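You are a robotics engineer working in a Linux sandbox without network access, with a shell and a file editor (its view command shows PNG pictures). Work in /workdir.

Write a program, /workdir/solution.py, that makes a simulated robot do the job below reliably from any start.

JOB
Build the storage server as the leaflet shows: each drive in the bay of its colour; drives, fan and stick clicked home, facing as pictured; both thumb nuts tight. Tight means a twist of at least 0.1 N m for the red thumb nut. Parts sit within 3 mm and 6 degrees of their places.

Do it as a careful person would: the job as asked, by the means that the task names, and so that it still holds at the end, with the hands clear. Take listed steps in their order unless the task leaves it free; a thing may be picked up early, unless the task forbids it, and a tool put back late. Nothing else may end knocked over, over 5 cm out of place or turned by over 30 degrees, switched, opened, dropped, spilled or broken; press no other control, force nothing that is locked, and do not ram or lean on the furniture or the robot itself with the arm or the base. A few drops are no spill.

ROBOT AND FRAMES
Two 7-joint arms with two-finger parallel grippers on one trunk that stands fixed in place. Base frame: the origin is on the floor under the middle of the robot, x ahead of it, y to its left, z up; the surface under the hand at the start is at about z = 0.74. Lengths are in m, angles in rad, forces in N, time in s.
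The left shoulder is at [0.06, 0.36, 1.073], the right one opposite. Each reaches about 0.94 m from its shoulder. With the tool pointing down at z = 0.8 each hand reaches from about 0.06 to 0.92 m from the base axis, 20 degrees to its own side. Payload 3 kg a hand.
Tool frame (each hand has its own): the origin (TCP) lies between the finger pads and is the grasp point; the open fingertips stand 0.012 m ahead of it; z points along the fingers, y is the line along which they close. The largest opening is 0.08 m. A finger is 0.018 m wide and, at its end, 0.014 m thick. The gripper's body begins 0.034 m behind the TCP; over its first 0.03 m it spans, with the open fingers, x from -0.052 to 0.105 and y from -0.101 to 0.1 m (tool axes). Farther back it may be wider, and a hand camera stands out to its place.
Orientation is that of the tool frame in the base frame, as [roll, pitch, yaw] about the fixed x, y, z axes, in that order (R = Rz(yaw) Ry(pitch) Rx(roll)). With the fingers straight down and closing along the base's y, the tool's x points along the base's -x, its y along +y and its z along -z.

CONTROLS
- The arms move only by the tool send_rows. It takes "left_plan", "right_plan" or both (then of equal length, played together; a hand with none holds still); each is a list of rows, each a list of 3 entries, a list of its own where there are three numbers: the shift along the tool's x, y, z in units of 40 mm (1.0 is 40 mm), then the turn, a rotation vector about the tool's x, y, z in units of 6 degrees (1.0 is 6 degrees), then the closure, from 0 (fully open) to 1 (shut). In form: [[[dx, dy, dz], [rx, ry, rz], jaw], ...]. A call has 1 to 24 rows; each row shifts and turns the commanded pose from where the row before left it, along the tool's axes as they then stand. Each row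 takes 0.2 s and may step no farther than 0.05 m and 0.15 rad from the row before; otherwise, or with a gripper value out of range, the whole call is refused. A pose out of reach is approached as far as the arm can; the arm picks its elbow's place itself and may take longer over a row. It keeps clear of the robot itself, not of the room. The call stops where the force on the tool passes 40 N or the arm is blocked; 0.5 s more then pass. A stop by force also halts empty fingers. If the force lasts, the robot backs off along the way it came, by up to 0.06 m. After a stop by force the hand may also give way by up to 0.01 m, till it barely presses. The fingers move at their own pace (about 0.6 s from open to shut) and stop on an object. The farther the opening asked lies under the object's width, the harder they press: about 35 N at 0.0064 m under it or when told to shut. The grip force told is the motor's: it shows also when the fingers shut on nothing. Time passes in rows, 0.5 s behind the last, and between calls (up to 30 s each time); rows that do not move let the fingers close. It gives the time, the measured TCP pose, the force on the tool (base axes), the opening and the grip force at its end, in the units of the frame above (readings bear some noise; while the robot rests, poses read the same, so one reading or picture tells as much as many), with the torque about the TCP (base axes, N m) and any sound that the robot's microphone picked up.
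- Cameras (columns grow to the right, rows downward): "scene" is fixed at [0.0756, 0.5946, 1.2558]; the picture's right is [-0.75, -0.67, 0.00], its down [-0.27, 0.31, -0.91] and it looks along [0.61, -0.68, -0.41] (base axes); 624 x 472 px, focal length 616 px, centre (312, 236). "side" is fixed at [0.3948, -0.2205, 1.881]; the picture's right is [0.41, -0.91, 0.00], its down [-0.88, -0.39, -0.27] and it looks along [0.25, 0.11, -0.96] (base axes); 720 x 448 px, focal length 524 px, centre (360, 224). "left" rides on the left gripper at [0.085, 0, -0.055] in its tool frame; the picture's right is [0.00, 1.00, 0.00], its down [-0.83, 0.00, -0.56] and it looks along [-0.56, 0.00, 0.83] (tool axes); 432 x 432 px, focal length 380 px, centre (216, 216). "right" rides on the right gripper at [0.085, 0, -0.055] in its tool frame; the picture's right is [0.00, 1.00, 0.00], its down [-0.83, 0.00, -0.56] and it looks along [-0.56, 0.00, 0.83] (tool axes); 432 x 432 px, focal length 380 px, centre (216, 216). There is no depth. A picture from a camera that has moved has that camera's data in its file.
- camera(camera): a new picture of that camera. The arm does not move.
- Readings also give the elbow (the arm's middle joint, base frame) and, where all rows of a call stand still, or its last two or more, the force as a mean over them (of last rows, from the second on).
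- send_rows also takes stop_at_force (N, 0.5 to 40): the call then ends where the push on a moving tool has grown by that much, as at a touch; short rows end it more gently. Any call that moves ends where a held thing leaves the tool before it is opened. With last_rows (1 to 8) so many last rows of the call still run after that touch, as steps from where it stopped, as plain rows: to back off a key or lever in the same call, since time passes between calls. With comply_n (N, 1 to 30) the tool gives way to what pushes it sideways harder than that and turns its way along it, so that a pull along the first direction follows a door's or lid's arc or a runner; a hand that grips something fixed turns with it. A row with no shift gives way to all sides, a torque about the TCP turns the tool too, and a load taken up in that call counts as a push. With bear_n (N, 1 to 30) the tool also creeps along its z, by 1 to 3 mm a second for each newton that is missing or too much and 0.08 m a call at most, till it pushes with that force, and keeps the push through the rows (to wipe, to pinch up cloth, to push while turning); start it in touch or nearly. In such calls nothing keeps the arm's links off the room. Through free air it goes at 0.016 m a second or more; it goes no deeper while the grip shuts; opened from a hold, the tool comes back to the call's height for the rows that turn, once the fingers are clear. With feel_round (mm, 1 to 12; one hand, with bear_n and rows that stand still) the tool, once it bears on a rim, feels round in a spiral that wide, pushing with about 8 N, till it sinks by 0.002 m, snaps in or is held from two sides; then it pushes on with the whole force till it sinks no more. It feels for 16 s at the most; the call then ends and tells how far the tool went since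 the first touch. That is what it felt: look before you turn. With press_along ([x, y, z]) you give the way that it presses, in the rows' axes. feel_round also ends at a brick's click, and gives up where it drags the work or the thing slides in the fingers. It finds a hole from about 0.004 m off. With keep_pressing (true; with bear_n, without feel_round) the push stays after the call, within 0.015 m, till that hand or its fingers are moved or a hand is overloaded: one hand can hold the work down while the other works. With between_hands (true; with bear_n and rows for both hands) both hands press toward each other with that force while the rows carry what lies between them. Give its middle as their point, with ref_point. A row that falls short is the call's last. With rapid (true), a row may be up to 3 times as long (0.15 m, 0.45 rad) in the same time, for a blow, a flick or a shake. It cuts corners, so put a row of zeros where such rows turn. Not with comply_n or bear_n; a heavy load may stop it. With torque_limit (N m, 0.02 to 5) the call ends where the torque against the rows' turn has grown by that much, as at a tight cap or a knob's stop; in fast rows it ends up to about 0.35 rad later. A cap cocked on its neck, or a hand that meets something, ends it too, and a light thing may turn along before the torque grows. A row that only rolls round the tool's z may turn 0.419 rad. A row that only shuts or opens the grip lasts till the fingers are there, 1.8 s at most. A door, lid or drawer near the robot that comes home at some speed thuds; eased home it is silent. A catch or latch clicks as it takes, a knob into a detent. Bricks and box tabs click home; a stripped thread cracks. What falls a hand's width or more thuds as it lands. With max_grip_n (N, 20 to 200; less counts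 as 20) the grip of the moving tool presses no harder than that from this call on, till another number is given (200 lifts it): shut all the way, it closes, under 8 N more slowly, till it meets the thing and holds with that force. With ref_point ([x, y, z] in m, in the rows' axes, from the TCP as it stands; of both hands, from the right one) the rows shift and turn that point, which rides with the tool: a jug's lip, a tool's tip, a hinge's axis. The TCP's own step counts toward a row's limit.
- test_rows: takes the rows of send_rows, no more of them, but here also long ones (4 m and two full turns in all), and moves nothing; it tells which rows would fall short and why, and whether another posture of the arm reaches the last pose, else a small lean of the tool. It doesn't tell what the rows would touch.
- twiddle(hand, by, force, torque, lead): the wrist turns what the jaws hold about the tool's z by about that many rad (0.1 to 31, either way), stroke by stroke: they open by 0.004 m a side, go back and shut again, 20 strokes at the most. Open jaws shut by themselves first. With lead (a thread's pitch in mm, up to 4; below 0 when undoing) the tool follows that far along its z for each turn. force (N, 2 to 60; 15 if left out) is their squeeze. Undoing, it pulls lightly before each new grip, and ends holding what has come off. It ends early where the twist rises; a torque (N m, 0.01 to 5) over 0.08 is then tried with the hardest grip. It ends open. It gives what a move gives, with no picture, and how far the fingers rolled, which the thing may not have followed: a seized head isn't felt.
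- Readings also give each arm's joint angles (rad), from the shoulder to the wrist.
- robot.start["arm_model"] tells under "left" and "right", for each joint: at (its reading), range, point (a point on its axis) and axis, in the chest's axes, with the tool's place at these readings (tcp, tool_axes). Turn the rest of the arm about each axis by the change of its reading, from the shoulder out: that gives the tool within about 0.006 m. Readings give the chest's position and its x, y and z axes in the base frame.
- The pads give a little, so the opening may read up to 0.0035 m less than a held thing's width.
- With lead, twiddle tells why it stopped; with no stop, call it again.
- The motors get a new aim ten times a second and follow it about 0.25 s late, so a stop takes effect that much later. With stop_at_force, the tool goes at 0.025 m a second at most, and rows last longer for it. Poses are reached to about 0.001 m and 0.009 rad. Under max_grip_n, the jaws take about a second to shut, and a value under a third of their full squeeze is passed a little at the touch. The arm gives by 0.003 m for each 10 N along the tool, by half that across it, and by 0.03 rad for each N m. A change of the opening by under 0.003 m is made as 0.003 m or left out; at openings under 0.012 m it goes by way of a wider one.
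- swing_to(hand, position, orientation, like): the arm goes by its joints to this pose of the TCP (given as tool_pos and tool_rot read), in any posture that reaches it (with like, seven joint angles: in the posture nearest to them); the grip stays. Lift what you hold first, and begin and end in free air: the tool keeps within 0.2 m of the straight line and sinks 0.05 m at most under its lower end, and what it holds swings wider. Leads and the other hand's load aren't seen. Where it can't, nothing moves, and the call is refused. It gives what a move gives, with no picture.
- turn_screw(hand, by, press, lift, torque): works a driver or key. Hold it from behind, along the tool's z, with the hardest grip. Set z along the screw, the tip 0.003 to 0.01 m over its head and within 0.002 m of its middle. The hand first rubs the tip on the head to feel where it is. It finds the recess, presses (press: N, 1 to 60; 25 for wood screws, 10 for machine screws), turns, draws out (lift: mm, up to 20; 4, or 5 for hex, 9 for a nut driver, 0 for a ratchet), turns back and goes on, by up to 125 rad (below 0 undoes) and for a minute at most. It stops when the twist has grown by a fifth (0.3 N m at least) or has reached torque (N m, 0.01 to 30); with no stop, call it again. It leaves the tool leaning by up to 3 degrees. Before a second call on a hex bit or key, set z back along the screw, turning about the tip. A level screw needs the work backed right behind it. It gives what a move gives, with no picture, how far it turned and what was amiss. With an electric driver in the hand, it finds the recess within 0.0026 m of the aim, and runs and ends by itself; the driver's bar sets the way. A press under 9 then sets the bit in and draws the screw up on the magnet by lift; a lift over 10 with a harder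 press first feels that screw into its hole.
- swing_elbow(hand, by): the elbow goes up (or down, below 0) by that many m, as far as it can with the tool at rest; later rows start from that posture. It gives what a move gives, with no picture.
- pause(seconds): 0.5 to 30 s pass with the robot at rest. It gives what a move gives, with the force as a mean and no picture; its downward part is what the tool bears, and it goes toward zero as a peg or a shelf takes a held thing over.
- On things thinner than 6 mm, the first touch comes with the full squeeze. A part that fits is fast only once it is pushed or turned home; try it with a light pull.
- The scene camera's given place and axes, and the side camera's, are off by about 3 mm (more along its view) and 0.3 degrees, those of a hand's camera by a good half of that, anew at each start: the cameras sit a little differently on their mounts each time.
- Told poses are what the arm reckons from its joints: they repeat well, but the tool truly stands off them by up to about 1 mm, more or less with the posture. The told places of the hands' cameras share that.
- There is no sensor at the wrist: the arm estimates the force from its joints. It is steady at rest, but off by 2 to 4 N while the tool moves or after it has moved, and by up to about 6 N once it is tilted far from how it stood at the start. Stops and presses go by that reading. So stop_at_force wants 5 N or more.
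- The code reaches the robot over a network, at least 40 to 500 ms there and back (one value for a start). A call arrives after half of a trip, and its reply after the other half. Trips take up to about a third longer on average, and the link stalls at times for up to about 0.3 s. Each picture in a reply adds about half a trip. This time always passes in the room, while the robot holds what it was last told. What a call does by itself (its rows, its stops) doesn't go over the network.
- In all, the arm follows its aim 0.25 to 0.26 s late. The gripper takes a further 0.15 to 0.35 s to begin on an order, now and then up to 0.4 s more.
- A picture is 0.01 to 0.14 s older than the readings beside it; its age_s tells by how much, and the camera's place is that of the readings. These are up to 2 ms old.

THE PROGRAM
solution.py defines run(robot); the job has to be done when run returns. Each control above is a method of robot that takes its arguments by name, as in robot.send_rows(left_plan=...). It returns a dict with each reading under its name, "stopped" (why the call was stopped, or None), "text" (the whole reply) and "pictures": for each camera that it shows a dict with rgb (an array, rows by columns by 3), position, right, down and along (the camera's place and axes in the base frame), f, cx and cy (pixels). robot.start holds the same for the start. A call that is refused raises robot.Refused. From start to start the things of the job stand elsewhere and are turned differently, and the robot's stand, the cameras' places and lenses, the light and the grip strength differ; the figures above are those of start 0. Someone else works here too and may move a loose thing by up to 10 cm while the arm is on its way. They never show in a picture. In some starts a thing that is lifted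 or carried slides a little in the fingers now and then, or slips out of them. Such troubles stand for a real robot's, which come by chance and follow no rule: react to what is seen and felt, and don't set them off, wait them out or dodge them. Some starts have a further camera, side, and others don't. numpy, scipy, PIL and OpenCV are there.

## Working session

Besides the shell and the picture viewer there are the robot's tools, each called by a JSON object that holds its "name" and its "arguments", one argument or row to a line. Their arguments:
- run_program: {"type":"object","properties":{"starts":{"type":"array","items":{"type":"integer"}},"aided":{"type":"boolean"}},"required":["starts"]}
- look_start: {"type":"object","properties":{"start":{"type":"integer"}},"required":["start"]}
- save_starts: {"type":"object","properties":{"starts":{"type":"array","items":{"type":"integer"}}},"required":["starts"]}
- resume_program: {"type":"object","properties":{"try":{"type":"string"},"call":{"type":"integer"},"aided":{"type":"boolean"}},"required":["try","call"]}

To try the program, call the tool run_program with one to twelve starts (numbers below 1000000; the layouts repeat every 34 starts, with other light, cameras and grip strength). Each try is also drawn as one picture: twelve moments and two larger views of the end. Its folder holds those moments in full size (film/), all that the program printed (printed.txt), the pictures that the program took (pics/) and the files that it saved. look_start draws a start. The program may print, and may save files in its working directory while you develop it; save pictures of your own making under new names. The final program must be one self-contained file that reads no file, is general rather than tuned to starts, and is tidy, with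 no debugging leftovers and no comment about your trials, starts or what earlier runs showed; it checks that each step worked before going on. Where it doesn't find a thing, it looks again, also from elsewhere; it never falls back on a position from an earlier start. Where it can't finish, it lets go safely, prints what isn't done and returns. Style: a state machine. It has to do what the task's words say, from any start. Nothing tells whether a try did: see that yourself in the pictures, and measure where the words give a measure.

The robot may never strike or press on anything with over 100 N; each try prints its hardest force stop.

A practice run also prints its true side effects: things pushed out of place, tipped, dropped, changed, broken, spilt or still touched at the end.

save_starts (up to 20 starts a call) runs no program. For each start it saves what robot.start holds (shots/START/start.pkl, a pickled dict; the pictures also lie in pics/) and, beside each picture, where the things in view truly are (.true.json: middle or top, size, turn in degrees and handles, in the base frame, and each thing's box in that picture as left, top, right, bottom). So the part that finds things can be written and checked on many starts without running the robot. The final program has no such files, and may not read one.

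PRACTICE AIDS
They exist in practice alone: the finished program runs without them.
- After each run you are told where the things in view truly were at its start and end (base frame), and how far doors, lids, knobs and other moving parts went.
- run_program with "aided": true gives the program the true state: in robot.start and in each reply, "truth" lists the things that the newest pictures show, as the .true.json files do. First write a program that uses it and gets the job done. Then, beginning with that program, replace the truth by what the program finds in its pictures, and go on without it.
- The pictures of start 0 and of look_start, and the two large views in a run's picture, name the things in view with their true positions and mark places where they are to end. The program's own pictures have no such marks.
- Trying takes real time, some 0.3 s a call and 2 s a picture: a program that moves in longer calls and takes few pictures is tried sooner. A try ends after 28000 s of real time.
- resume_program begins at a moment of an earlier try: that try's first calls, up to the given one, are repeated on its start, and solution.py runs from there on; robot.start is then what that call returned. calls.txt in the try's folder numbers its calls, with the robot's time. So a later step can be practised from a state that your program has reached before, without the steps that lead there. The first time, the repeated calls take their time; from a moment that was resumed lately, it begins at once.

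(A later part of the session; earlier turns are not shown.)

```bash
cd /workdir && cat src/f_plan.py
```

```text
# ---------------------------------------------------------------- planning

SAFE_Z = BENCH_Z + 0.175
LIFT = 12 * MM
Hold = namedtuple("Hold", "cost arm grip")
Route = namedtuple("Route", "cost top corners")
Carry = namedtuple("Carry", "cost first second meeting goal final", defaults=[False])


def above(pose, boxes, height=SAFE_Z):
    """The pose, lifted until the boxes that ride with it are above this height."""
    return raised(pose, max(height - lowest(boxes.at(pose)), 0))


def joining(arm, corners):
    """Poses that lead the arm from corner to corner."""
    return [pose for a, b in zip(corners, corners[1:]) if max(apart(a, b)) > 1e-4 for pose in arm.chain.between(a, b, 0.03)]


def held(thing):
    """The hold that a hand has on the thing."""
    return Hold(0.0, thing.carrier, Grip(inverse(thing.local), thing.carrier.width))


def cheapest(choices):
    return sorted(choices, key=lambda choice: choice.cost)


class Planner:
    """Chooses hands, grips, places and paths that are in reach and touch nothing."""

    def __init__(self, world):
        self.world = world
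        self.meetings = {}

    def riding(self, arm):
        """Boxes round the hand and its load, in the tool frame."""
        load = self.world.load(arm)
        return Boxes.joined([arm.hand(), *([load.shape.solid.at(load.local)] if load else [])])

    def room(self, arm, poses):
        """The least gap that the arm leaves on its way through these poses; below 0 if it can't go there."""
        joints, strain = arm.chain.solve(poses)
        if not np.isfinite(strain).all():
            return -1.0
        world, riding = self.world, self.riding(arm)
        obstacles = Boxes.joined([world.solids(world.load(arm)), world.other(arm).body()])
        return min(Boxes.joined([riding.at(pose), links]).gap(obstacles) for pose, links in zip(poses, arm.chain.links(joints)))

    def route(self, arm, goal):
        """Poses that lead to the goal over the tops of the things."""
        riding, routes = self.riding(arm), []
        for height, pull in ((0, 0), (0.04, 0), (0.04, 0.08), (0.12, 0.08), (0.12, 0.2)):
            ends = [above(end, riding, SAFE_Z + height) for end in (arm.pose, goal)]
            ends = [shift(*pull * unit((arm.chain.points[0] - end[:3, 3]) * [1, 1, 0])) @ end for end in ends]
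            poses = joining(arm, [arm.pose, *ends, goal])
            routes.append((self.room(arm, poses or [goal]), poses))
            if routes[-1][0] > 15 * MM:
                break
        gap, poses = max(routes, key=lambda route: route[0])
        if gap < 3 * MM:
            raise Trouble(f"the {arm.side} hand has no free way")
        return poses

    def low_routes(self, thing, hold, start, goal):
        """Ways for the tool that are no higher than the things on them demand: straight, or at last along the bench. The lowest first."""
        chain, obstacles, routes = hold.arm.chain, self.world.solids(thing), []
        riding = Boxes.joined([hold.arm.hand(hold.grip.width), thing.shape.solid.at(inverse(hold.grip.pose))])

        def climb(line, height):
            for pose in line:
                while height < SAFE_Z + 0.1 and riding.at(raised(pose, height)).gap(obstacles) < 5 * MM:
                    height += 4 * MM
                yield height

        along = self.world.bench.pose[:3, 0]
        for part in (0, 0.5, 0.75, 1, 1.3):
            via = shift(*part * along * (along @ (start - goal)[:3, 3])) @ goal
            line = [raised(pose, -pose[2, 3]) for pose in (start, *chain.between(start, via, 0.015), *chain.between(via, goal, 0.015))]
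            heights = np.minimum(list(climb(line, start[2, 3]))[1:], list(climb(line[::-1], goal[2, 3]))[:0:-1])
            corners = [raised(end, height) for *ends, height in zip(line, line[1:], heights) for end in ends]
            routes.append(Route((heights - heights.min() + 3 * MM).sum(), heights.max(), [start, *corners, goal]))
        return cheapest(routes)

    def low_route(self, arm, goal):
        """The poses of the lowest way to the goal that the loaded arm can take, if there is one."""
        load = self.world.load(arm)
        routes = (joining(arm, route.corners) for route in self.low_routes(load, held(load), arm.pose, goal))
        return next((poses for poses in routes if poses and self.room(arm, poses) > 2 * MM), None)

    def climb(self, thing, carry):
        """How much higher than the least lift the thing has to go on this carry."""
        start, goal = (raised(pose @ carry.first.grip.pose, LIFT) for pose in (thing.pose, carry.goal))
        return self.low_routes(thing, carry.first, start, goal)[0].top - goal[2, 3]

    def holds(self, thing, pose, holds, keep_out=Boxes(), gone=()):
        """Those holds that work on the thing at this pose, coming from above, with their costs added."""
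        obstacles, usable = Boxes.joined([self.world.solids(thing, *gone), keep_out]), []
        for arm in self.world.arms:
            own = [hold for hold in holds if hold.arm is arm and (pose @ hold.grip.approach)[2, 2] < -0.6]
            if not own:
                continue
            tools = [pose @ hold.grip.approach for hold in own]
            over = SAFE_Z - lowest(thing.shape.solid.at(pose))
            joints, strains = arm.chain.solve(tools + [raised(tool, over) for tool in tools])
            wrists = arm.chain.wrist_gaps(joints[:len(own)], obstacles)
            for hold, tool, wrist, strain in zip(own, tools, wrists, strains.reshape(2, -1).max(0) + 4 * np.exp(-wrists / 0.012)):
                if np.isfinite(strain) and wrist > 0:
                    hand = arm.hand(hold.grip.release).at(tool)
                    gap = Boxes.joined(hand.at(shift(z=z)) for z in (0, 0.02, 0.045, 0.07, 0.1, 0.13)).gap(obstacles)
                    if gap > 0.5 * MM:
                        usable.append(hold._replace(cost=hold.cost + strain + np.exp(-gap / (4 * MM)) + 3 * max(-tool[2, 0], 0)))
        return cheapest(usable)

    def every_hold(self, grips):
        return [Hold(grip.cost, arm, grip) for arm in self.world.arms for grip in grips]

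    def grasps(self, thing):
        return self.holds(thing, thing.pose, self.every_hold(thing.grips))

    def meeting(self, thing, giver, taker):
        """A pose of the thing in the air at which one hand can take it from the other, if there is one."""
        a, b = giver.grip.pose, taker.grip.pose
        if a[:3, 2] @ b[:3, 2] > 0.7:
            return None
        taking = Boxes.joined(taker.arm.hand(taker.grip.width + 12 * MM).at(b @ shift(z=-back)) for back in (0, 0.03, 0.06))
        if taking.gap(giver.arm.hand(giver.grip.release).at(a)) < 4 * MM:
            return None
        down, across = unit(a[:3, 2] + b[:3, 2]), unit(a[:3, 2] - b[:3, 2]) * giver.arm.chain.sign
        level = frame(rotation=[np.cross(down, across), across, -down]) @ shift(*-(a[:3, 3] + b[:3, 3]) / 2)
        poses = [shift(x, 0, SAFE_Z + 0.13) @ turn(z=yaw * DEG) @ turn(y=pitch * DEG) @ level
                 for x in (0.5, 0.6) for yaw in (0, 25, -25) for pitch in (0, -20, 20)]
        (joints_a, strain_a), (joints_b, strain_b) = (hold.arm.chain.solve([pose @ hold.grip.pose for pose in poses]) for hold in (giver, taker))
        strain = strain_a + strain_b + 4 * np.maximum(0.6 - np.minimum(joints_a, joints_b)[:, 5], 0)
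        best = np.argmin(strain)
        if strain[best] < 1.5:
            if giver.arm.chain.links(joints_a[[best]])[0].gap(taker.arm.chain.links(joints_b[[best]])[0]) > 0.03:
                return poses[best]
        return None

    def ends(self, thing, goals, holds, fits=None):
        """Those holds that work at one of the goals, each with its goal."""
        holds = [hold for hold in holds if not hold.grip.snug and not hold.grip.roll and (fits is None or fits(hold.grip))]
        return [(hold, goal) for goal in goals for hold in self.holds(thing, goal, holds)]

    def handover(self, thing, givers, ends):
        """The cheapest carry from one of the givers to one of the ends by way of the other hand."""
        pairs = [Carry(giver.cost + taker.cost + 1, giver, taker, None, goal)
                 for giver in givers for taker, goal in ends if giver.arm is not taker.arm]
        for carry in cheapest(pairs):
            key = carry.first.arm, carry.first.grip, carry.second.grip
            if key not in self.meetings:
                self.meetings[key] = self.meeting(thing, carry.first, carry.second)
            if self.meetings[key] is not None:
                return carry._replace(meeting=self.meetings[key])
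        return None

    def direct(self, thing, starts, goals, fits=None):
        """The cheapest carry from one of these holds to one of the goals in the same grip."""
        aligned = {Grip(start.grip.pose, start.grip.width): start for start in starts}
        ends = self.ends(thing, goals, [start._replace(grip=grip) for grip, start in aligned.items()], fits)
        carries = [Carry(hold.cost + 0.3 * apart(thing.pose, goal)[1], aligned[hold.grip], None, None, goal) for hold, goal in ends]
        return next(iter(cheapest(carries)), None)

    def carry(self, thing, starts, goals, fits, keep_out):
        """The best way to a goal, or else to a free place on the bench from which the thing can go on. None if there is none."""
        every = self.every_hold(thing.grips)
        if all(start.grip.snug for start in starts):
            return self.unwedging(thing, starts, every)
        starts = [start for start in starts if not start.grip.snug]
        ends = self.ends(thing, goals, every, fits)

        def finish(holds):
            return self.direct(thing, holds, goals, fits) or self.handover(thing, holds, ends)

        carry = goals and finish(starts)
        if carry:
            return carry._replace(final=True)
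        if thing in self.world.nuts:
            upright = any(start.grip.pose[2, 2] < -0.75 for start in starts) or thing.pose[2, 2] > 0.9
            return (self.parking if upright else self.righting)(thing, starts, keep_out)
        tipped = [spin for spin in thing.alike if spin[2, 2] < 0.5]
        for spins, passed in itertools.product(([np.eye(4)], tipped) if thing.stands else (), (False, True)):
            carries = []
            for spot in itertools.islice(self.free_spots(thing, keep_out), 24):
                for yaw, spin in itertools.product(FACING + np.arange(4) * np.pi / 2, spins):
                    pose = shift(*spot[:2]) @ turn(z=yaw) @ thing.upright @ spin
                    there = self.handover(thing, starts, self.ends(thing, [pose], every)) if passed else self.direct(thing, starts, [pose])
                    onward = there and self.holds(thing, pose, every, keep_out.grown(0.02))
                    onward = onward and (finish(onward) if goals else onward[0])
                    if onward:
                        carries.append(there._replace(cost=there.cost + onward.cost))
                if len(carries) > 5:
                    break
            if carries:
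                return cheapest(carries)[0]
        return None

    def parking(self, nut, starts, keep_out):
        """Carries an upright nut, low if it can, to a place from which it can be taken straight up when its turn comes."""
        every, carries, best = self.every_hold(nut.grips), {}, None
        straight = [hold for hold in every if hold.grip.straight]
        for index, spot in enumerate(itertools.islice(self.free_spots(nut, keep_out), 30)):
            pose = shift(*spot[:2]) @ nut.upright
            onward = self.holds(nut, pose, straight, keep_out.grown(0.02), self.world.before_nuts)
            for end, start in itertools.product(self.holds(nut, pose, every) if onward else (), starts):
                if end.arm is start.arm and np.abs(end.grip.pose[2, :3] - start.grip.pose[2, :3]).max() < 0.1:
                    goal = pose @ turn(z=heading(end.grip.pose @ inverse(start.grip.pose)))
                    way = np.linalg.norm(spot - nut.pose[:3, 3]) + 0.3 * abs(wrapped(heading(goal) - heading(nut.pose)))
                    kind = index, end.arm, round(end.grip.pose[2, 0], 1)
                    carry = Carry(start.cost + end.cost + onward[0].cost + 2 * way, start, None, None, goal)
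                    carries[kind] = cheapest([carry, carries.get(kind, carry)])[0]
            if len(carries) > 120:
                break
        for carry in cheapest(carries.values()):
            if best is None or carry.cost < best.cost:
                carry = carry._replace(cost=carry.cost + 100 * self.climb(nut, carry))
                best = cheapest([carry, best or carry])[0]
        return best

    def righting(self, nut, starts, keep_out):
        """Sets a fallen nut down with the hand leaning the other way, so that it tips upright or, from its head, onto its side."""
        trials = [(start, turn(y=tilt * DEG) @ DOWN @ inverse(start.grip.pose)) for start in starts for tilt in (-27, -15, 0, 27, 45, 51)]
        spots = list(itertools.islice(self.free_spots(nut, keep_out), 5))
        for start, pose in sorted(trials, key=lambda trial: 0.01 * trial[0].cost - trial[1][2, 2]):
            hand = start.arm.hand(start.grip.release).at(pose @ start.grip.pose)
            height = BENCH_Z - min(lowest(nut.shape.solid.at(pose)), lowest(hand) - MM)
            for spot in spots if pose[2, 2] > 0.85 or abs(pose[2, 2]) < 0.4 else ():
                carry = self.direct(nut, [start], [shift(*spot[:2], height) @ turn(z=yaw * DEG) @ pose for yaw in range(0, 360, 30)])
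                if carry:
                    return carry
        return None

    def unwedging(self, thing, starts, holds):
        """A snug grip can't let go by itself: the other hand takes the thing out of it with a deep grip, best from its top."""
        deep = [hold._replace(cost=hold.cost + hold.grip.pose[2, 2]) for hold in holds
                if not hold.grip.snug and thing.shape.solid.distance([hold.grip.pose[:3, 3]])[0] == 0]
        return self.handover(thing, starts, [(hold, None) for hold in deep])

    def haul(self, thing, workable):
        """A hold with the shut fingertips on the thing's top, and the shortest free shift to where it can be taken."""
        world, solid = self.world, thing.solid
        obstacles = world.solids(thing, world.bench)
        top = inverse(thing.pose) @ shift(*thing.shape.middle(thing.pose)[:2, 3], solid.corners()[..., 2].max())
        tips = [Grip(top @ turn(z=yaw * DEG) @ turn(y=tilt * DEG) @ DOWN @ shift(z=-FINGERTIP - 9 * MM * np.tan(tilt * DEG)), 0, tilt / 40)
                for yaw in range(0, 360, 30) for tilt in (0, 12, 22, 32)]
        tips = self.holds(thing, thing.pose, self.every_hold(tips)) if solid.gap(obstacles) > -3 * MM else []
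        for distance, angle in itertools.product(np.arange(0.04, 0.25, 0.04), np.arange(0, 360, 30) * DEG) if tips else ():
            way = distance * np.array([np.cos(angle), np.sin(angle), 0])
            goal = shift(*way) @ thing.pose
            swept = Boxes.joined(solid.at(shift(*way * part)) for part in np.linspace(0.2, 1, 9))
            if swept.gap(obstacles) > min(solid.gap(obstacles) - MM, 8 * MM) and world.bench.solid.distance(solid.at(shift(*way)).corners().reshape(-1, 3) * [1, 1, 0] + 0.72 * UP).max() == 0:
                holds = self.holds(thing, goal, self.holds(thing, shift(*way / 2) @ thing.pose, tips))
                if holds and workable(self.holds(thing, goal, self.every_hold(thing.grips))):
                    return holds[0], way
        raise Trouble(f"no way to take the {thing.name}")

    def stranded(self, server):
        """The loose nuts that no hand could well reach past the finished server."""
        return [nut for nut in self.world.nuts if nut.carrier is None
                and not self.holds(nut, nut.pose, self.every_hold(nut.grips), server.grown(0.02), self.world.before_nuts)]

    def free_spots(self, thing, keep_out):
        """Places on the bench with room round them, the near and roomy ones first."""
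        world = self.world
        radius = np.linalg.norm(thing.shape.solid.at(thing.upright).corners()[..., :2], axis=2).max()
        margin = min(radius, 0.03)
        width = BENCH_HALF_WIDTH * MM - radius - 0.03
        grid = itertools.product(np.arange(-width, width, 0.02), np.arange(radius + margin, 0.36, 0.02), [2 * MM])
        spots = place(world.bench.pose, list(grid))
        room = Boxes.joined([world.solids(thing, world.bench), keep_out.grown(0.02)]).distance(spots) - radius
        spots, room = spots[room > margin / 2], room[room > margin / 2]
        way = np.linalg.norm(spots - thing.pose[:3, 3], axis=1)
        spots = spots[np.argsort(way - 4 * np.minimum(room, 2 * margin) + 2 * np.maximum(spots[:, 0] - 0.72, 0))]
        while len(spots):
            yield spots[0]
            spots = spots[np.linalg.norm(spots - spots[0], axis=1) > 0.06]

    def stand(self):
        """Where the chassis is worked on: facing the robot, at the bench's near edge, midway between the racks."""
        world = self.world
        ends = np.sort([[pick(place(inverse(world.bench.pose), rack.solid.corners())[..., 0]) for pick in (np.min, np.max)]
                        for rack in (world.rack, world.panel_rack)], axis=None)
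        return world.bench.pose @ shift(ends[1:3].mean(), 0.105)

    def slide_paths(self):
        """Ways to slide the chassis to its stand, as poses."""
        start, stand = self.world.chassis.pose, self.stand()
        a, b = np.r_[start[:2, 3], heading(start)], np.r_[stand[:2, 3], 0]
        short = wrapped(heading(stand) - a[2])
        for angle in [short] + [short - np.sign(short) * 2 * np.pi] * int(abs(short) > 2.5):
            b[2] = a[2] + angle
            spots = [a[:2]] + [b[:2] + (x, y) for x in (0, 0.03, 0.06, 0.09) for y in (0, -0.015, 0.015)]
            for corners in [[a, b]] + [[a, np.r_[spot, a[2]], np.r_[spot, b[2]], b] for spot in spots]:
                steps = [step for p, q in zip(corners, corners[1:])
                         for step in np.linspace(p, q, int(np.linalg.norm((q - p) * [1, 1, 0.15]) / 0.008) + 2)[1:]]
                yield [start] + [shift(x, y, start[2, 3]) @ turn(z=yaw) for x, y, yaw in steps]

    def slide_path(self):
        """The way with the least in it: its poses, the loose things to move aside, and the room it sweeps."""
        world, ways = self.world, []
        for poses in self.slide_paths():
            swept = Boxes.joined(CHASSIS_BASE.at(pose) for pose in poses)
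            blockers, cost = [], 0.002 * len(poses)
            for thing in world.known([world.bench, world.chassis]):
                gap = swept.gap(thing.solid)
                crowded = thing in (world.fan, *world.nuts) and CHASSIS_BASE.at(poses[-1]).gap(thing.solid) < 0.025
                if thing.carrier is None and (crowded or gap < min(8 * MM, CHASSIS_BASE.at(poses[0]).gap(thing.solid) - 2 * MM)):
                    blockers.append(thing)
                    cost += 1 if thing in world.nuts else 3 if thing in (world.fan, world.lid) else 100
                cost += 0.2 * np.exp(-max(gap, 0) / 0.01)
            ways.append((cost, poses, blockers, swept))
        cost, *way = min(ways, key=lambda way: way[0])
        if cost > 100:
            raise Trouble("the chassis has no free way to its stand")
        return way

    def slide_hold(self, poses):
        """The hold that takes the chassis farthest along its way, and the poses that far."""
        chassis, tries = self.world.chassis, []
        obstacles = self.world.solids(chassis)
        for hold in self.holds(chassis, poses[0], self.every_hold(chassis.grips)):
            chain, hand = hold.arm.chain, hold.arm.hand(FULL_OPENING)
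            tools = [pose @ hold.grip.pose for pose in poses]
            strain = chain.solve(tools)[1]
            strain[1:][np.abs(np.diff([chain.split(tool)[5] for tool in tools])) > 1] = np.inf
            count = len(list(itertools.takewhile(lambda k: strain[k] < 1.6 and hand.at(tools[k]).gap(obstacles) > 4 * MM, range(len(tools)))))
            if count > 1:
                tries.append((-min(count, 8) if hold.grip.width < 0.01 else -count, hold.cost + strain[:count].max(), hold))
        if not tries:
            raise Trouble("the chassis is out of reach")
        count, _, hold = min(tries, key=lambda entry: (entry[2].grip.width < 0.01, *entry[:2]))
        return hold, poses[:-count]

    def entry(self, thing, goal):
        """How far over the goal the thing is still clear of everything."""
        obstacles = self.world.solids(thing)
        lifts = np.arange(0, 0.18, 2 * MM)
        return next((lift for lift in lifts if thing.shape.solid.at(raised(goal, lift)).gap(obstacles) > 4 * MM), lifts[-1])
```

```bash
cd /workdir && sed -n 1,290p src/g_job.py
```

```text
# ---------------------------------------------------------------- the job

class State(enum.Enum):
    (SURVEY, CHOOSE, SLIDE, DRAG, PICK, HAND_OVER, CARRY, SET_DOWN, INSERT, REGRIP,
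     PRESS, TAMP, SCREW, CHECK, RECOVER, FINISH, DONE) = range(17)


class Step:
    """A place in the chassis, the things that may go there, and how they are made fast.

    The hand lets go short of the place where it would touch a neighbour. Over that goal lies the mouth of a slot
    that the thing is tucked into, and the thing may stand proud by so much before it is made fast. All are in mm."""

    def __init__(self, things, position, fastening, proud, any_way=False, short=0.0, mouth=0.0):
        self.things, self.seat, self.fastening, self.any_way = things, shift(*np.multiply(position, MM)), fastening, any_way
        self.proud, self.short, self.mouth = proud * MM, short * MM, mouth * MM
        self.felt, self.done, self.misses, self.pushes = False, False, 0, 0

    def fits(self, grip):
        """A nut is screwed on with the hand along its axis."""
        return self.fastening is not State.SCREW or grip.straight


def leaflet_steps(world):
    lid_top = POST_TOP + LID_THICKNESS
    return [*(Step([drive], (x, 0, DECK), State.PRESS, 18) for drive, x in zip(world.drives, BAYS.values())),
            Step([world.fan], (FAN_X, 0, DECK), State.PRESS, 0, short=12, mouth=4),
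            Step([world.filter], (FILTER_X, 0, DECK), State.TAMP, 12, mouth=18),
            *(Step(world.panels, (0, y, DECK), State.TAMP, 10, mouth=16) for y in (GROOVE_Y, -GROOVE_Y)),
            Step([world.lid], (0, 0, POST_TOP), None, 3, any_way=True),
            *(Step(world.nuts, (x, 0, lid_top), State.SCREW, 6.6, any_way=True) for x in (POST_X, -POST_X)),
            Step([world.stick], (*PORT, DECK), State.PRESS, 5)]


def station(x, y, lean, yaw=0):
    """The tool's pose from which its camera looks down on the bench."""
    return shift(x, y, BENCH_Z + 0.56) @ turn(z=yaw * DEG) @ turn(y=-lean * DEG) @ frame(rotation=[[0, -1, 0], [-1, 0, 0], [0, 0, -1]]) @ inverse(CAMERA)


STATIONS = [[station(0.57, 0.3, 10), station(0.57, 0.04, 10), station(0.57, -0.2, 10), station(0.6, -0.42, 10, -15)],
            [station(0.78, -0.48, 0, -15), station(0.78, -0.25, 0), station(0.78, 0.0, 0), station(0.78, 0.27, 0)]]
NUT_TORQUE, NUT_PITCH = 0.2, 0.8
PATIENCE = 80
REPEAT_COST = 0.4


def moved(before, after):
    distance, angle = apart(before, after)
    return distance > 12 * MM or angle > 12 * DEG


class Build:
    """The state machine. Each state's method does its part and returns the next state."""

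    def __init__(self, robot):
        self.link = Link(robot)
        self.world = World(self.link)
        self.planner = Planner(self.world)
        self.steps = leaflet_steps(self.world)
        self.step = self.thing = self.plan = self.tool = None
        self.aligned = False
        self.keep_out = Boxes()
        self.effort = self.surveys = 0

    def run(self):
        state = State.SURVEY
        while state is not State.DONE:
            self.effort += 1
            if self.effort > 2 * PATIENCE:
                state = State.FINISH
            try:
                state = getattr(self, state.name.lower())()
            except Trouble as trouble:
                print(f"{state.name}: {trouble}")
                self.effort += 5
                state = State.RECOVER

    # ------------------------------------------------------------ moves

    def travel(self, arm, goal):
        if arm.wandered > (1.2 if self.world.load(arm) else 0.6):
            self.park(arm)
        self.go(arm, goal)

    def go(self, arm, goal):
        if sum(apart(arm.pose, goal)) > 5 * MM:
            stopped = arm.follow(self.planner.route(arm, goal))
            if stopped or moved(arm.pose, goal):
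                raise Trouble(f"the {arm.side} hand did not arrive: {stopped}")

    def skim(self, arm, poses):
        """Follows a way close over the things. From where it leads down, a touch stops the hand."""
        summit = len(poses) - int(np.argmax([round(pose[2, 3], 4) for pose in poses[::-1]]))
        stopped = arm.follow(poses[:summit]) or arm.follow(poses[summit:], stop_at_force=12)
        self.feel_load(arm)
        if stopped:
            raise Trouble(f"the {arm.side} hand did not get through: {stopped}")

    def park(self, arm):
        goal = shift(0.45, -0.5 * arm.chain.sign, BENCH_Z + 0.38) @ DOWN
        if moved(arm.pose, goal):
            self.go(arm, goal)
        if arm.wandered > 0.3:
            arm.straighten()

    def rise(self, arm):
        """Lifts the hand straight up over the things, gently at first."""
        top = above(arm.pose, self.planner.riding(arm))
        if top[2, 3] > arm.pose[2, 3] + 5 * MM:
            clear = raised(arm.pose, min(0.04, top[2, 3] - arm.pose[2, 3]))
            stopped = arm.follow(arm.chain.between(arm.pose, clear, 0.006) + arm.chain.between(clear, top, 0.02))
            self.feel_load(arm)
            if stopped and stopped != OUT_OF_REACH:
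                raise Trouble(f"the {arm.side} hand could not rise: {stopped}")

    def descend(self, arm, goal, force=8, step=0.012):
        """Goes over the goal and down to it, stopping at a touch. Returns the height that is left."""
        over = raised(goal, arm.pose[2, 3] - goal[2, 3])
        arm.follow(arm.chain.between(arm.pose, over, 0.012) + [over] + arm.chain.between(over, goal, step), stop_at_force=force)
        self.feel_load(arm)
        return arm.pose[2, 3] - goal[2, 3]

    def come_down(self, arm, goal, force=8):
        if self.descend(arm, goal, force) > 3 * MM:
            raise Trouble(f"the {arm.side} hand met something on its way down")

    def feel_load(self, arm):
        load = self.world.load(arm)
        if load and arm.empty:
            raise Trouble(f"the {load.name} slipped out")

    def reach_for(self, thing, arm, grip):
        """Brings the open hand down round the thing and shuts it. Returns False if the thing had moved."""
        world, planned = self.world, thing.pose
        grip.cost += REPEAT_COST
        self.park(world.other(arm))
        obstacles = world.solids(thing, world.bench, world.rack)
        openings = [min(grip.width + spare * MM, FULL_OPENING) for spare in (20, 12)]
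        arm.opening = next((opening for opening in openings if opening > grip.release and not grip.roll
                            and arm.hand(opening).at(planned @ grip.approach).gap(obstacles) > 4 * MM), grip.release)
        self.travel(arm, above(planned @ grip.approach, arm.hand()))
        for lift in (0.04, 0.0):
            view = world.picture(arm)
            if view.frames(view.project((thing.pose @ grip.pose)[:3, 3])[0], 30):
                if not world.locate(thing, [view]) or moved(planned, thing.pose):
                    self.rise(arm)
                    return False
            if grip.snug and not lift:
                self.straddle(thing, arm, thing.pose @ grip.pose)
            else:
                self.come_down(arm, raised(thing.pose @ grip.approach, lift), 10)
        self.take(thing, arm, grip)
        return True

    def straddle(self, thing, arm, tool):
        """Gets the jaws round a thing as wide as their opening.

        With the hand rolled a little, one finger feels the thing's top. The other, beside it, shoves it into line."""
        up = max(np.r_[thing.pose[:3, :3].T, -thing.pose[:3, :3].T], key=lambda axis: axis[2])
        obstacles = self.world.solids(thing, self.world.bench)
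        side = max((1, -1), key=lambda side: thing.solid.at(shift(*0.004 * up - 0.012 * side * tool[:3, 1])).gap(obstacles))
        across = side * tool[:3, 1]
        tip = min(place(tool, [(x, side * FULL_OPENING / 2, FINGERTIP) for x in (-9 * MM, 9 * MM)]), key=lambda point: point @ up)
        depth = ((thing.solid.corners() - tip) @ up).max() / MM

        def pose(out, under, roll=1.5):
            return shift(*tip + (out * across + (depth - under) * up) * MM) @ turn(*roll * DEG * np.cross(up, across)) @ shift(*-tip) @ tool

        def under():
            return depth - (place(arm.pose @ inverse(tool), tip) - tip) @ up / MM

        self.come_down(arm, pose(2.5, -4))
        self.descend(arm, pose(2.5, 7), 5, 1 * MM)
        touch = under()
        for start, end in ((2.5, -4), (-4, -6), (-6, -8), (-8, -10)):
            arm.creep([pose(start, touch - 1), pose(end, touch - 1), pose(end - 0.5, touch + 1), pose(end - 0.5, depth, 0)], 34)
            if under() > touch + 4:
                return
        raise Trouble(f"the jaws did not get round the {thing.name}")

    def tuck(self, thing, goal, step):
        """Lowers a long thing into its slot. The far corner goes in first and finds the slot's end, then the rest swings down."""
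        arm, tool, mouth = thing.carrier, inverse(thing.local), step.mouth
        half = thing.shape.solid.half[0] * [1, 1, 0]
        corner = -np.sign(tool[:3, 3]) * half * (half == half.max())
        along, across = unit(corner), unit(np.cross(UP, corner))
        tilt = 6 * MM / half.max()

        def pose(inside, height, tilt, aside=0):
            return goal @ shift(*corner + (aside * across - inside * along) * MM + height * UP) @ turn(*tilt * across) @ shift(*-corner) @ tool

        slack = 1.5 * (step.misses % 3)
        sway, beyond = 0.012 * half.max() / MM + slack / 3, 0.03 * half.max() / MM + slack
        path = [pose(4 + slack, mouth + under * MM, tilt, side * sway) for under, side in ((3, 0), (0, 0), (-1.5, 1), (-3, -1), (-5, 1), (-9, 0))]
        arm.creep(path + [pose(-beyond, mouth - 9 * MM, tilt), pose(-beyond, max(mouth - 10 * MM, 0), 0)], 20)

    def take(self, thing, arm, grip):
        arm.set_opening(max(grip.width - 8 * MM, 0))
        if not -min(4 * MM, 0.6 * grip.width) < arm.gap - grip.width < 2.5 * MM + 0.012 * abs(grip.roll):
            arm.set_opening(min(max(arm.gap, grip.width) + 10 * MM, FULL_OPENING))
            raise Trouble(f"the {arm.side} hand missed the {thing.name}")
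        arm.width = grip.width
        miss = (inverse(arm.pose) @ thing.pose @ grip.approach)[:3, 3] * [1, 0, 1]
        thing.carrier = arm
        thing.local = thing.gripped = shift(*miss) @ inverse(grip.pose)

    def let_go(self, arm):
        thing = self.world.load(arm)
        thing.put(thing.pose)
        arm.set_opening(loose(arm.width))

    def over_top(self, thing, arm, grip, height):
        """Brings the shut fingertips this high over the thing's top."""
        self.park(self.world.other(arm))
        arm.opening = 0.0
        self.travel(arm, above(thing.pose @ grip.pose, arm.hand()))
        self.descend(arm, raised(thing.pose @ grip.pose, height))

    def over_seated(self, thing):
        """Gets ready to press on a thing in the chassis. Returns the arm and its pose in touch with the seated thing."""
        self.step.pushes += 1
        holds = self.planner.holds(thing, raised(thing.pose, 2 * MM), self.planner.every_hold(thing.presses))
        if not holds:
            raise Trouble(f"no way to press the {thing.name}")
        _, arm, grip = holds[0]
        self.over_top(thing, arm, grip, self.step.short + 6 * MM)
        return arm, thing.pose @ grip.pose

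    def seat(self, thing):
        """Takes the thing to be in the place of this step, whichever way round it was put there."""
        seats = [self.world.chassis.pose @ self.step.seat @ spin for spin in thing.alike]
        thing.put(min(seats, key=lambda seat: sum(apart(seat, thing.pose))), self.world.chassis)

    def arrange(self, thing, step):
        """Plans how the thing gets to the step's place or, with no step, out of the way. Returns the state that begins it."""
        planner, arm = self.planner, thing.carrier
        self.thing, self.step = thing, step
        goals = [thing.origin] if self.effort > PATIENCE else []
        if step:
            spins = thing.alike if step.any_way or thing.fallen and thing is self.world.stick else thing.alike[:1]
            goals = [raised(self.world.chassis.pose @ step.seat @ spin, step.short) for spin in spins]

        def carry(starts):
            return planner.carry(thing, starts, goals, step and step.fits, self.keep_out)

        self.plan = carry([held(thing)] if arm else planner.grasps(thing))
        if self.plan:
            return State.PICK if not arm else State.HAND_OVER if self.plan.second else State.CARRY
        if arm:
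            raise Trouble(f"no way to move the {thing.name}")
        self.plan = planner.haul(thing, carry)
        return State.DRAG

    # ------------------------------------------------------------ states

    def survey(self):
        """Looks over the bench, and again from other places while something is missing."""
        world, views = self.world, []
        aside = (0, 0.05, -0.05)[self.surveys % 3]
        self.surveys += 1
        for stations in STATIONS:
            for pose in stations:
                arm = world.arms[int(pose[1, 3] < -0.1)]
                self.park(world.other(arm))
                arm.opening = 0.05 if arm.camera_offset is None else FULL_OPENING
                self.travel(arm, shift(0, aside, -abs(aside)) @ pose)
                views.append(world.picture(arm))
            missing = [thing.name for thing in world.things if thing.lost and not world.locate(thing, views)]
            if not missing:
                return State.CHOOSE
        raise Trouble(f"not found: {', '.join(missing)}")

    def choose(self):
        """Decides what is to be moved next."""
        world, planner = self.world, self.planner
        if any(map(world.load, world.arms)):
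            return self.arrange(self.thing, self.step if self.effort <= PATIENCE else None)
        if self.effort > PATIENCE:
            return State.FINISH
        if any(thing.lost for thing in world.things):
            return State.SURVEY
        distance, angle = apart(world.chassis.pose, planner.stand())
        if not self.aligned and distance < 15 * MM and angle < 5 * DEG:
            self.aligned, self.effort = True, 0
        if not self.aligned:
            self.plan, blockers, swept = planner.slide_path()
            self.keep_out = Boxes.joined([SERVER.at(planner.stand()), swept])
            return self.arrange(blockers[0], None) if blockers else State.SLIDE
```

```bash
cd /workdir && sed -n 290,530p src/g_job.py
```

```text
            return self.arrange(blockers[0], None) if blockers else State.SLIDE
        self.keep_out = SERVER.at(world.chassis.pose)
        for nut in () if world.lid.carrier else planner.stranded(self.keep_out):
            with contextlib.suppress(Trouble):
                return self.arrange(nut, None)
        step = next((step for step in self.steps if not step.done), None)
        if step is None:
            return State.FINISH
        seat = world.chassis.pose @ step.seat
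        return self.arrange(min((thing for thing in step.things if thing.carrier is None), key=lambda thing: apart(thing.pose, seat)[0]), step)

    def drag(self):
        """Slides a thing that can't be gripped where it lies to a better place, under the shut fingertips."""
        (_, arm, grip), way = self.plan
        self.over_top(self.thing, arm, grip, 6 * MM)
        self.descend(arm, raised(arm.pose, -0.014), 6, 1.5 * MM)
        pressing = raised(arm.pose, -3 * MM)
        arm.follow([pressing, *arm.chain.between(pressing, shift(*way) @ pressing, 5 * MM)], stop_at_force=25)
        self.rise(arm)
        self.world.locate(self.thing, [self.world.picture(arm)])
        return State.CHOOSE

    def slide(self):
        """Slides the chassis toward its stand, holding it by a bay and taking some of its weight."""
        chassis = self.world.chassis
        (_, arm, grip), poses = self.planner.slide_hold(self.plan)
        if self.reach_for(chassis, arm, grip):
            steps = [inverse(a @ grip.pose) @ b @ grip.pose for a, b in zip(poses, poses[1:])]
            stopped = arm.follow(list(itertools.accumulate(steps, np.matmul, initial=raised(arm.pose, 4 * MM))))
            self.let_go(arm)
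            self.rise(arm)
            self.world.locate(chassis, [self.world.picture(arm)])
            if stopped:
                raise Trouble(f"the chassis stuck: {stopped}")
        return State.CHOOSE

    def pick(self):
        """Takes the thing and tries it with a light pull. One that holds fast in its place has clicked or is on its thread."""
        thing, step, (_, arm, grip) = self.thing, self.step, self.plan.first
        if not self.reach_for(thing, arm, grip):
            return State.CHOOSE
        thing.origin, start = thing.pose, arm.pose
        in_place = step and step.fastening in (State.PRESS, State.SCREW) and apart(thing.pose, self.world.chassis.pose @ step.seat)[0] < 6 * MM
        fast = arm.creep([raised(start, LIFT)], 9 if in_place else 25)
        self.feel_load(arm)
        if not fast:
            return State.HAND_OVER if self.plan.second else State.CARRY
        self.descend(arm, start)
        if in_place and step.fastening is State.SCREW:
            return State.SCREW
        self.let_go(arm)
        self.rise(arm)
        if not in_place:
            raise Trouble(f"the {thing.name} is stuck")
        step.felt = True
        self.seat(thing)
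        return State.CHECK

    def hand_over(self):
        world, thing = self.world, self.thing
        giver, (_, taker, grip) = thing.carrier, self.plan.second
        self.rise(giver)
        self.travel(giver, self.plan.meeting @ inverse(thing.local))
        world.gauge(thing, [world.picture(giver)])
        taker.opening = min(grip.width + 12 * MM, FULL_OPENING)
        self.travel(taker, thing.pose @ grip.pose @ shift(z=-0.06))
        view = world.picture(taker)
        seen, _ = fit(thing.shape, thing.pose, [view], Boxes(), thing.shape.middle(thing.pose), [2 * MM] * 3 + [1 * DEG] * 3)
        if taker.follow(taker.chain.between(taker.pose, seen @ grip.pose @ shift(z=-0.04), 0.012)
                        + [seen @ grip.pose @ shift(z=z) for z in np.linspace(-0.04, 0, 5)], stop_at_force=8):
            raise Trouble("the hands met at the handover")
        thing.put(seen, giver)
        self.take(thing, taker, grip)
        giver.set_opening(loose(giver.width))
        giver.follow([giver.pose @ shift(z=-back) for back in np.r_[np.arange(0.003, 0.025, 0.003), 0.04, 0.06, 0.08]])
        self.feel_load(taker)
        world.gauge(thing, [world.picture(taker)])
        self.park(giver)
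        return State.CHOOSE

    def carry(self):
        """Brings the thing just over its goal and measures both. Small things, which would roll away if they fell, go low."""
        world, thing, step = self.world, self.thing, self.plan.final and self.step
        arm, chassis, goal = thing.carrier, world.chassis, self.plan.goal
        seat, planned, entry = inverse(chassis.pose) @ goal, goal @ inverse(thing.local), self.planner.entry(thing, goal)
        self.park(world.other(arm))
        low = thing.small and lowest(thing.solid) < SAFE_Z - 0.01 and self.planner.low_route(arm, raised(planned, max(entry, LIFT)))
        if low:
            self.skim(arm, low + [raised(planned, entry)])
        else:
            self.rise(arm)
            self.travel(arm, above(planned, self.planner.riding(arm)))
        for near in (True,) if low else (False, True):
            views = [world.picture(arm)]
            self.feel_load(arm)
            world.gauge(thing, views)
            if step and thing is not world.lid:
                world.refine(chassis, views)
                goal = chassis.pose @ seat
            self.tool = goal @ inverse(thing.local)
            if moved(planned, self.tool):
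                self.rise(arm)
                return State.CHOOSE
            if not near and self.descend(arm, raised(self.tool, entry)) > 3 * MM:
                return self.missed()
        return State.INSERT if step else State.SET_DOWN

    def missed(self):
        """The held thing met something too early."""
        if self.step:
            self.step.misses += 1
            if self.thing in self.world.panels:
                return State.REGRIP
        raise Trouble(f"the {self.thing.name} did not reach its place")

    def set_down(self):
        arm = self.thing.carrier
        self.descend(arm, raised(self.tool, -3 * MM), 9, 2 * MM)
        self.let_go(arm)
        self.rise(arm)
        self.world.locate(self.thing, [self.world.picture(arm)])
        return State.CHOOSE

    def insert(self):
        """Lowers the thing into its place, feeling for the opening if it has to."""
        thing, step, arm, tool = self.thing, self.step, self.thing.carrier, self.tool
        self.link.clicked, step.pushes = False, 0
        if step.mouth:
            self.tuck(thing, tool @ thing.local, step)
        left = self.descend(arm, raised(tool, -3 * MM), 9, 2 * MM) - 3 * MM
        if left > step.proud and not step.mouth:
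            arm.send([np.eye(4)] * 2, bear_n=8, feel_round=5, press_along=(-UP @ arm.pose[:3, :3]).tolist())
            self.feel_load(arm)
            left = arm.pose[2, 3] - tool[2, 3]
        if left > step.proud:
            return self.missed()
        if step.fastening is State.SCREW:
            return State.SCREW
        if step.fastening is State.PRESS and not step.short and not self.link.clicked:
            self.descend(arm, raised(tool, -10 * MM), 34, 1 * MM)
        step.felt = self.link.clicked if step.fastening is State.PRESS else step.fastening is None
        self.let_go(arm)
        self.seat(thing)
        self.rise(arm)
        return State.CHECK if step.felt else step.fastening

    def regrip(self):
        """Stands a panel, which may have slid in the fingers unseen, on the deck beside its groove and takes it anew."""
        thing, arm, grip = self.thing, self.thing.carrier, self.plan.first.grip
        self.effort += 5
        self.rise(arm)
        stand = self.plan.goal @ shift(y=9 * MM * np.sign(self.step.seat[1, 3]))
        self.descend(arm, raised(stand @ grip.pose, 0.03))
        self.descend(arm, raised(stand @ grip.pose, -4 * MM), 14, 2 * MM)
        self.let_go(arm)
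        thing.put(stand)
        self.descend(arm, stand @ grip.pose)
        self.take(thing, arm, grip)
        self.rise(arm)
        return State.CHOOSE

    def press(self):
        """Presses the thing down with the shut fingertips, ever more firmly, until it snaps home."""
        arm, goal = self.over_seated(self.thing)
        for force, pace in ((34, 1 * MM), (40, 2 * MM)):
            if not self.link.clicked:
                self.descend(arm, raised(goal, -16 * MM), force, pace)
        self.step.felt = self.link.clicked
        self.rise(arm)
        return State.CHECK

    def tamp(self):
        """Presses lightly on the thing's top and feels that it is where it should be."""
        arm, goal = self.over_seated(self.thing)
        self.step.felt = abs(self.descend(arm, raised(goal, -6 * MM), 14, 1.5 * MM) - 6 * MM) < 2.5 * MM
        self.rise(arm)
        return State.CHECK

    def screw(self):
        """Runs the nut down its stud until the twist rises."""
        arm = self.thing.carrier
        self.seat(self.thing)
        arm.exact, arm.opening = None, 0.03
        for _ in range(6):
            why = self.link.call("twiddle", hand=arm.side, by=20, force=15, torque=NUT_TORQUE, lead=NUT_PITCH)["text"].partition("stopped:")[2]
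            if why:
                break
        self.step.felt = "torque asked" in why
        self.rise(arm)
        return State.CHECK

    def check(self):
        """The step is done if the thing was felt to go home and isn't seen elsewhere. Else it is pressed again, or counts as loose."""
        world, thing, step = self.world, self.thing, self.step
        seat, arm = thing.pose, min(world.arms, key=lambda arm: apart(arm.pose, thing.pose)[0])
        thing.fallen, thing.origin = not step.felt, seat
        seen = thing not in world.panels and world.locate(thing, [world.picture(arm)])
        in_place = not seen or apart(seat, thing.pose)[0] < step.short + 9 * MM and thing.pose[2, 2] > np.cos(7 * DEG)
        if in_place and (step.felt or step.fastening in (State.PRESS, State.TAMP) and step.pushes < 2):
            thing.put(seat, world.chassis)
            if not step.felt:
                return step.fastening
            step.done, self.effort = True, 0
            return State.CHOOSE
        thing.carrier, thing.local, step.felt = None, thing.pose, False
        raise Trouble(f"the {thing.name} is not home")

    def recover(self):
        """Frees the hands. A thing that slipped out has to be found again."""
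        world = self.world
        for arm in world.arms:
            load = world.load(arm)
            if load and (arm.empty or load is world.chassis):
                self.let_go(arm)
                load.lost, load.fallen = True, load is not world.chassis
            self.rise(arm)
        return State.CHECK if self.step and not self.step.done and self.thing.carrier is world.chassis else State.CHOOSE

    def finish(self):
        """Sets down whatever is still held, clears the hands and tells what is left undone."""
        for arm in self.world.arms:
            with contextlib.suppress(Trouble):
                if self.world.load(arm):
                    self.descend(arm, raised(arm.pose, BENCH_Z - lowest(self.planner.riding(arm).at(arm.pose))))
                    self.let_go(arm)
                self.rise(arm)
                self.park(arm)
        undone = [step.things[0].name for step in self.steps if not step.done]
        print(f"Not done: {', '.join(undone)}" if undone else "The server is built.")
        return State.DONE


def run(robot):
    Build(robot).run()
```

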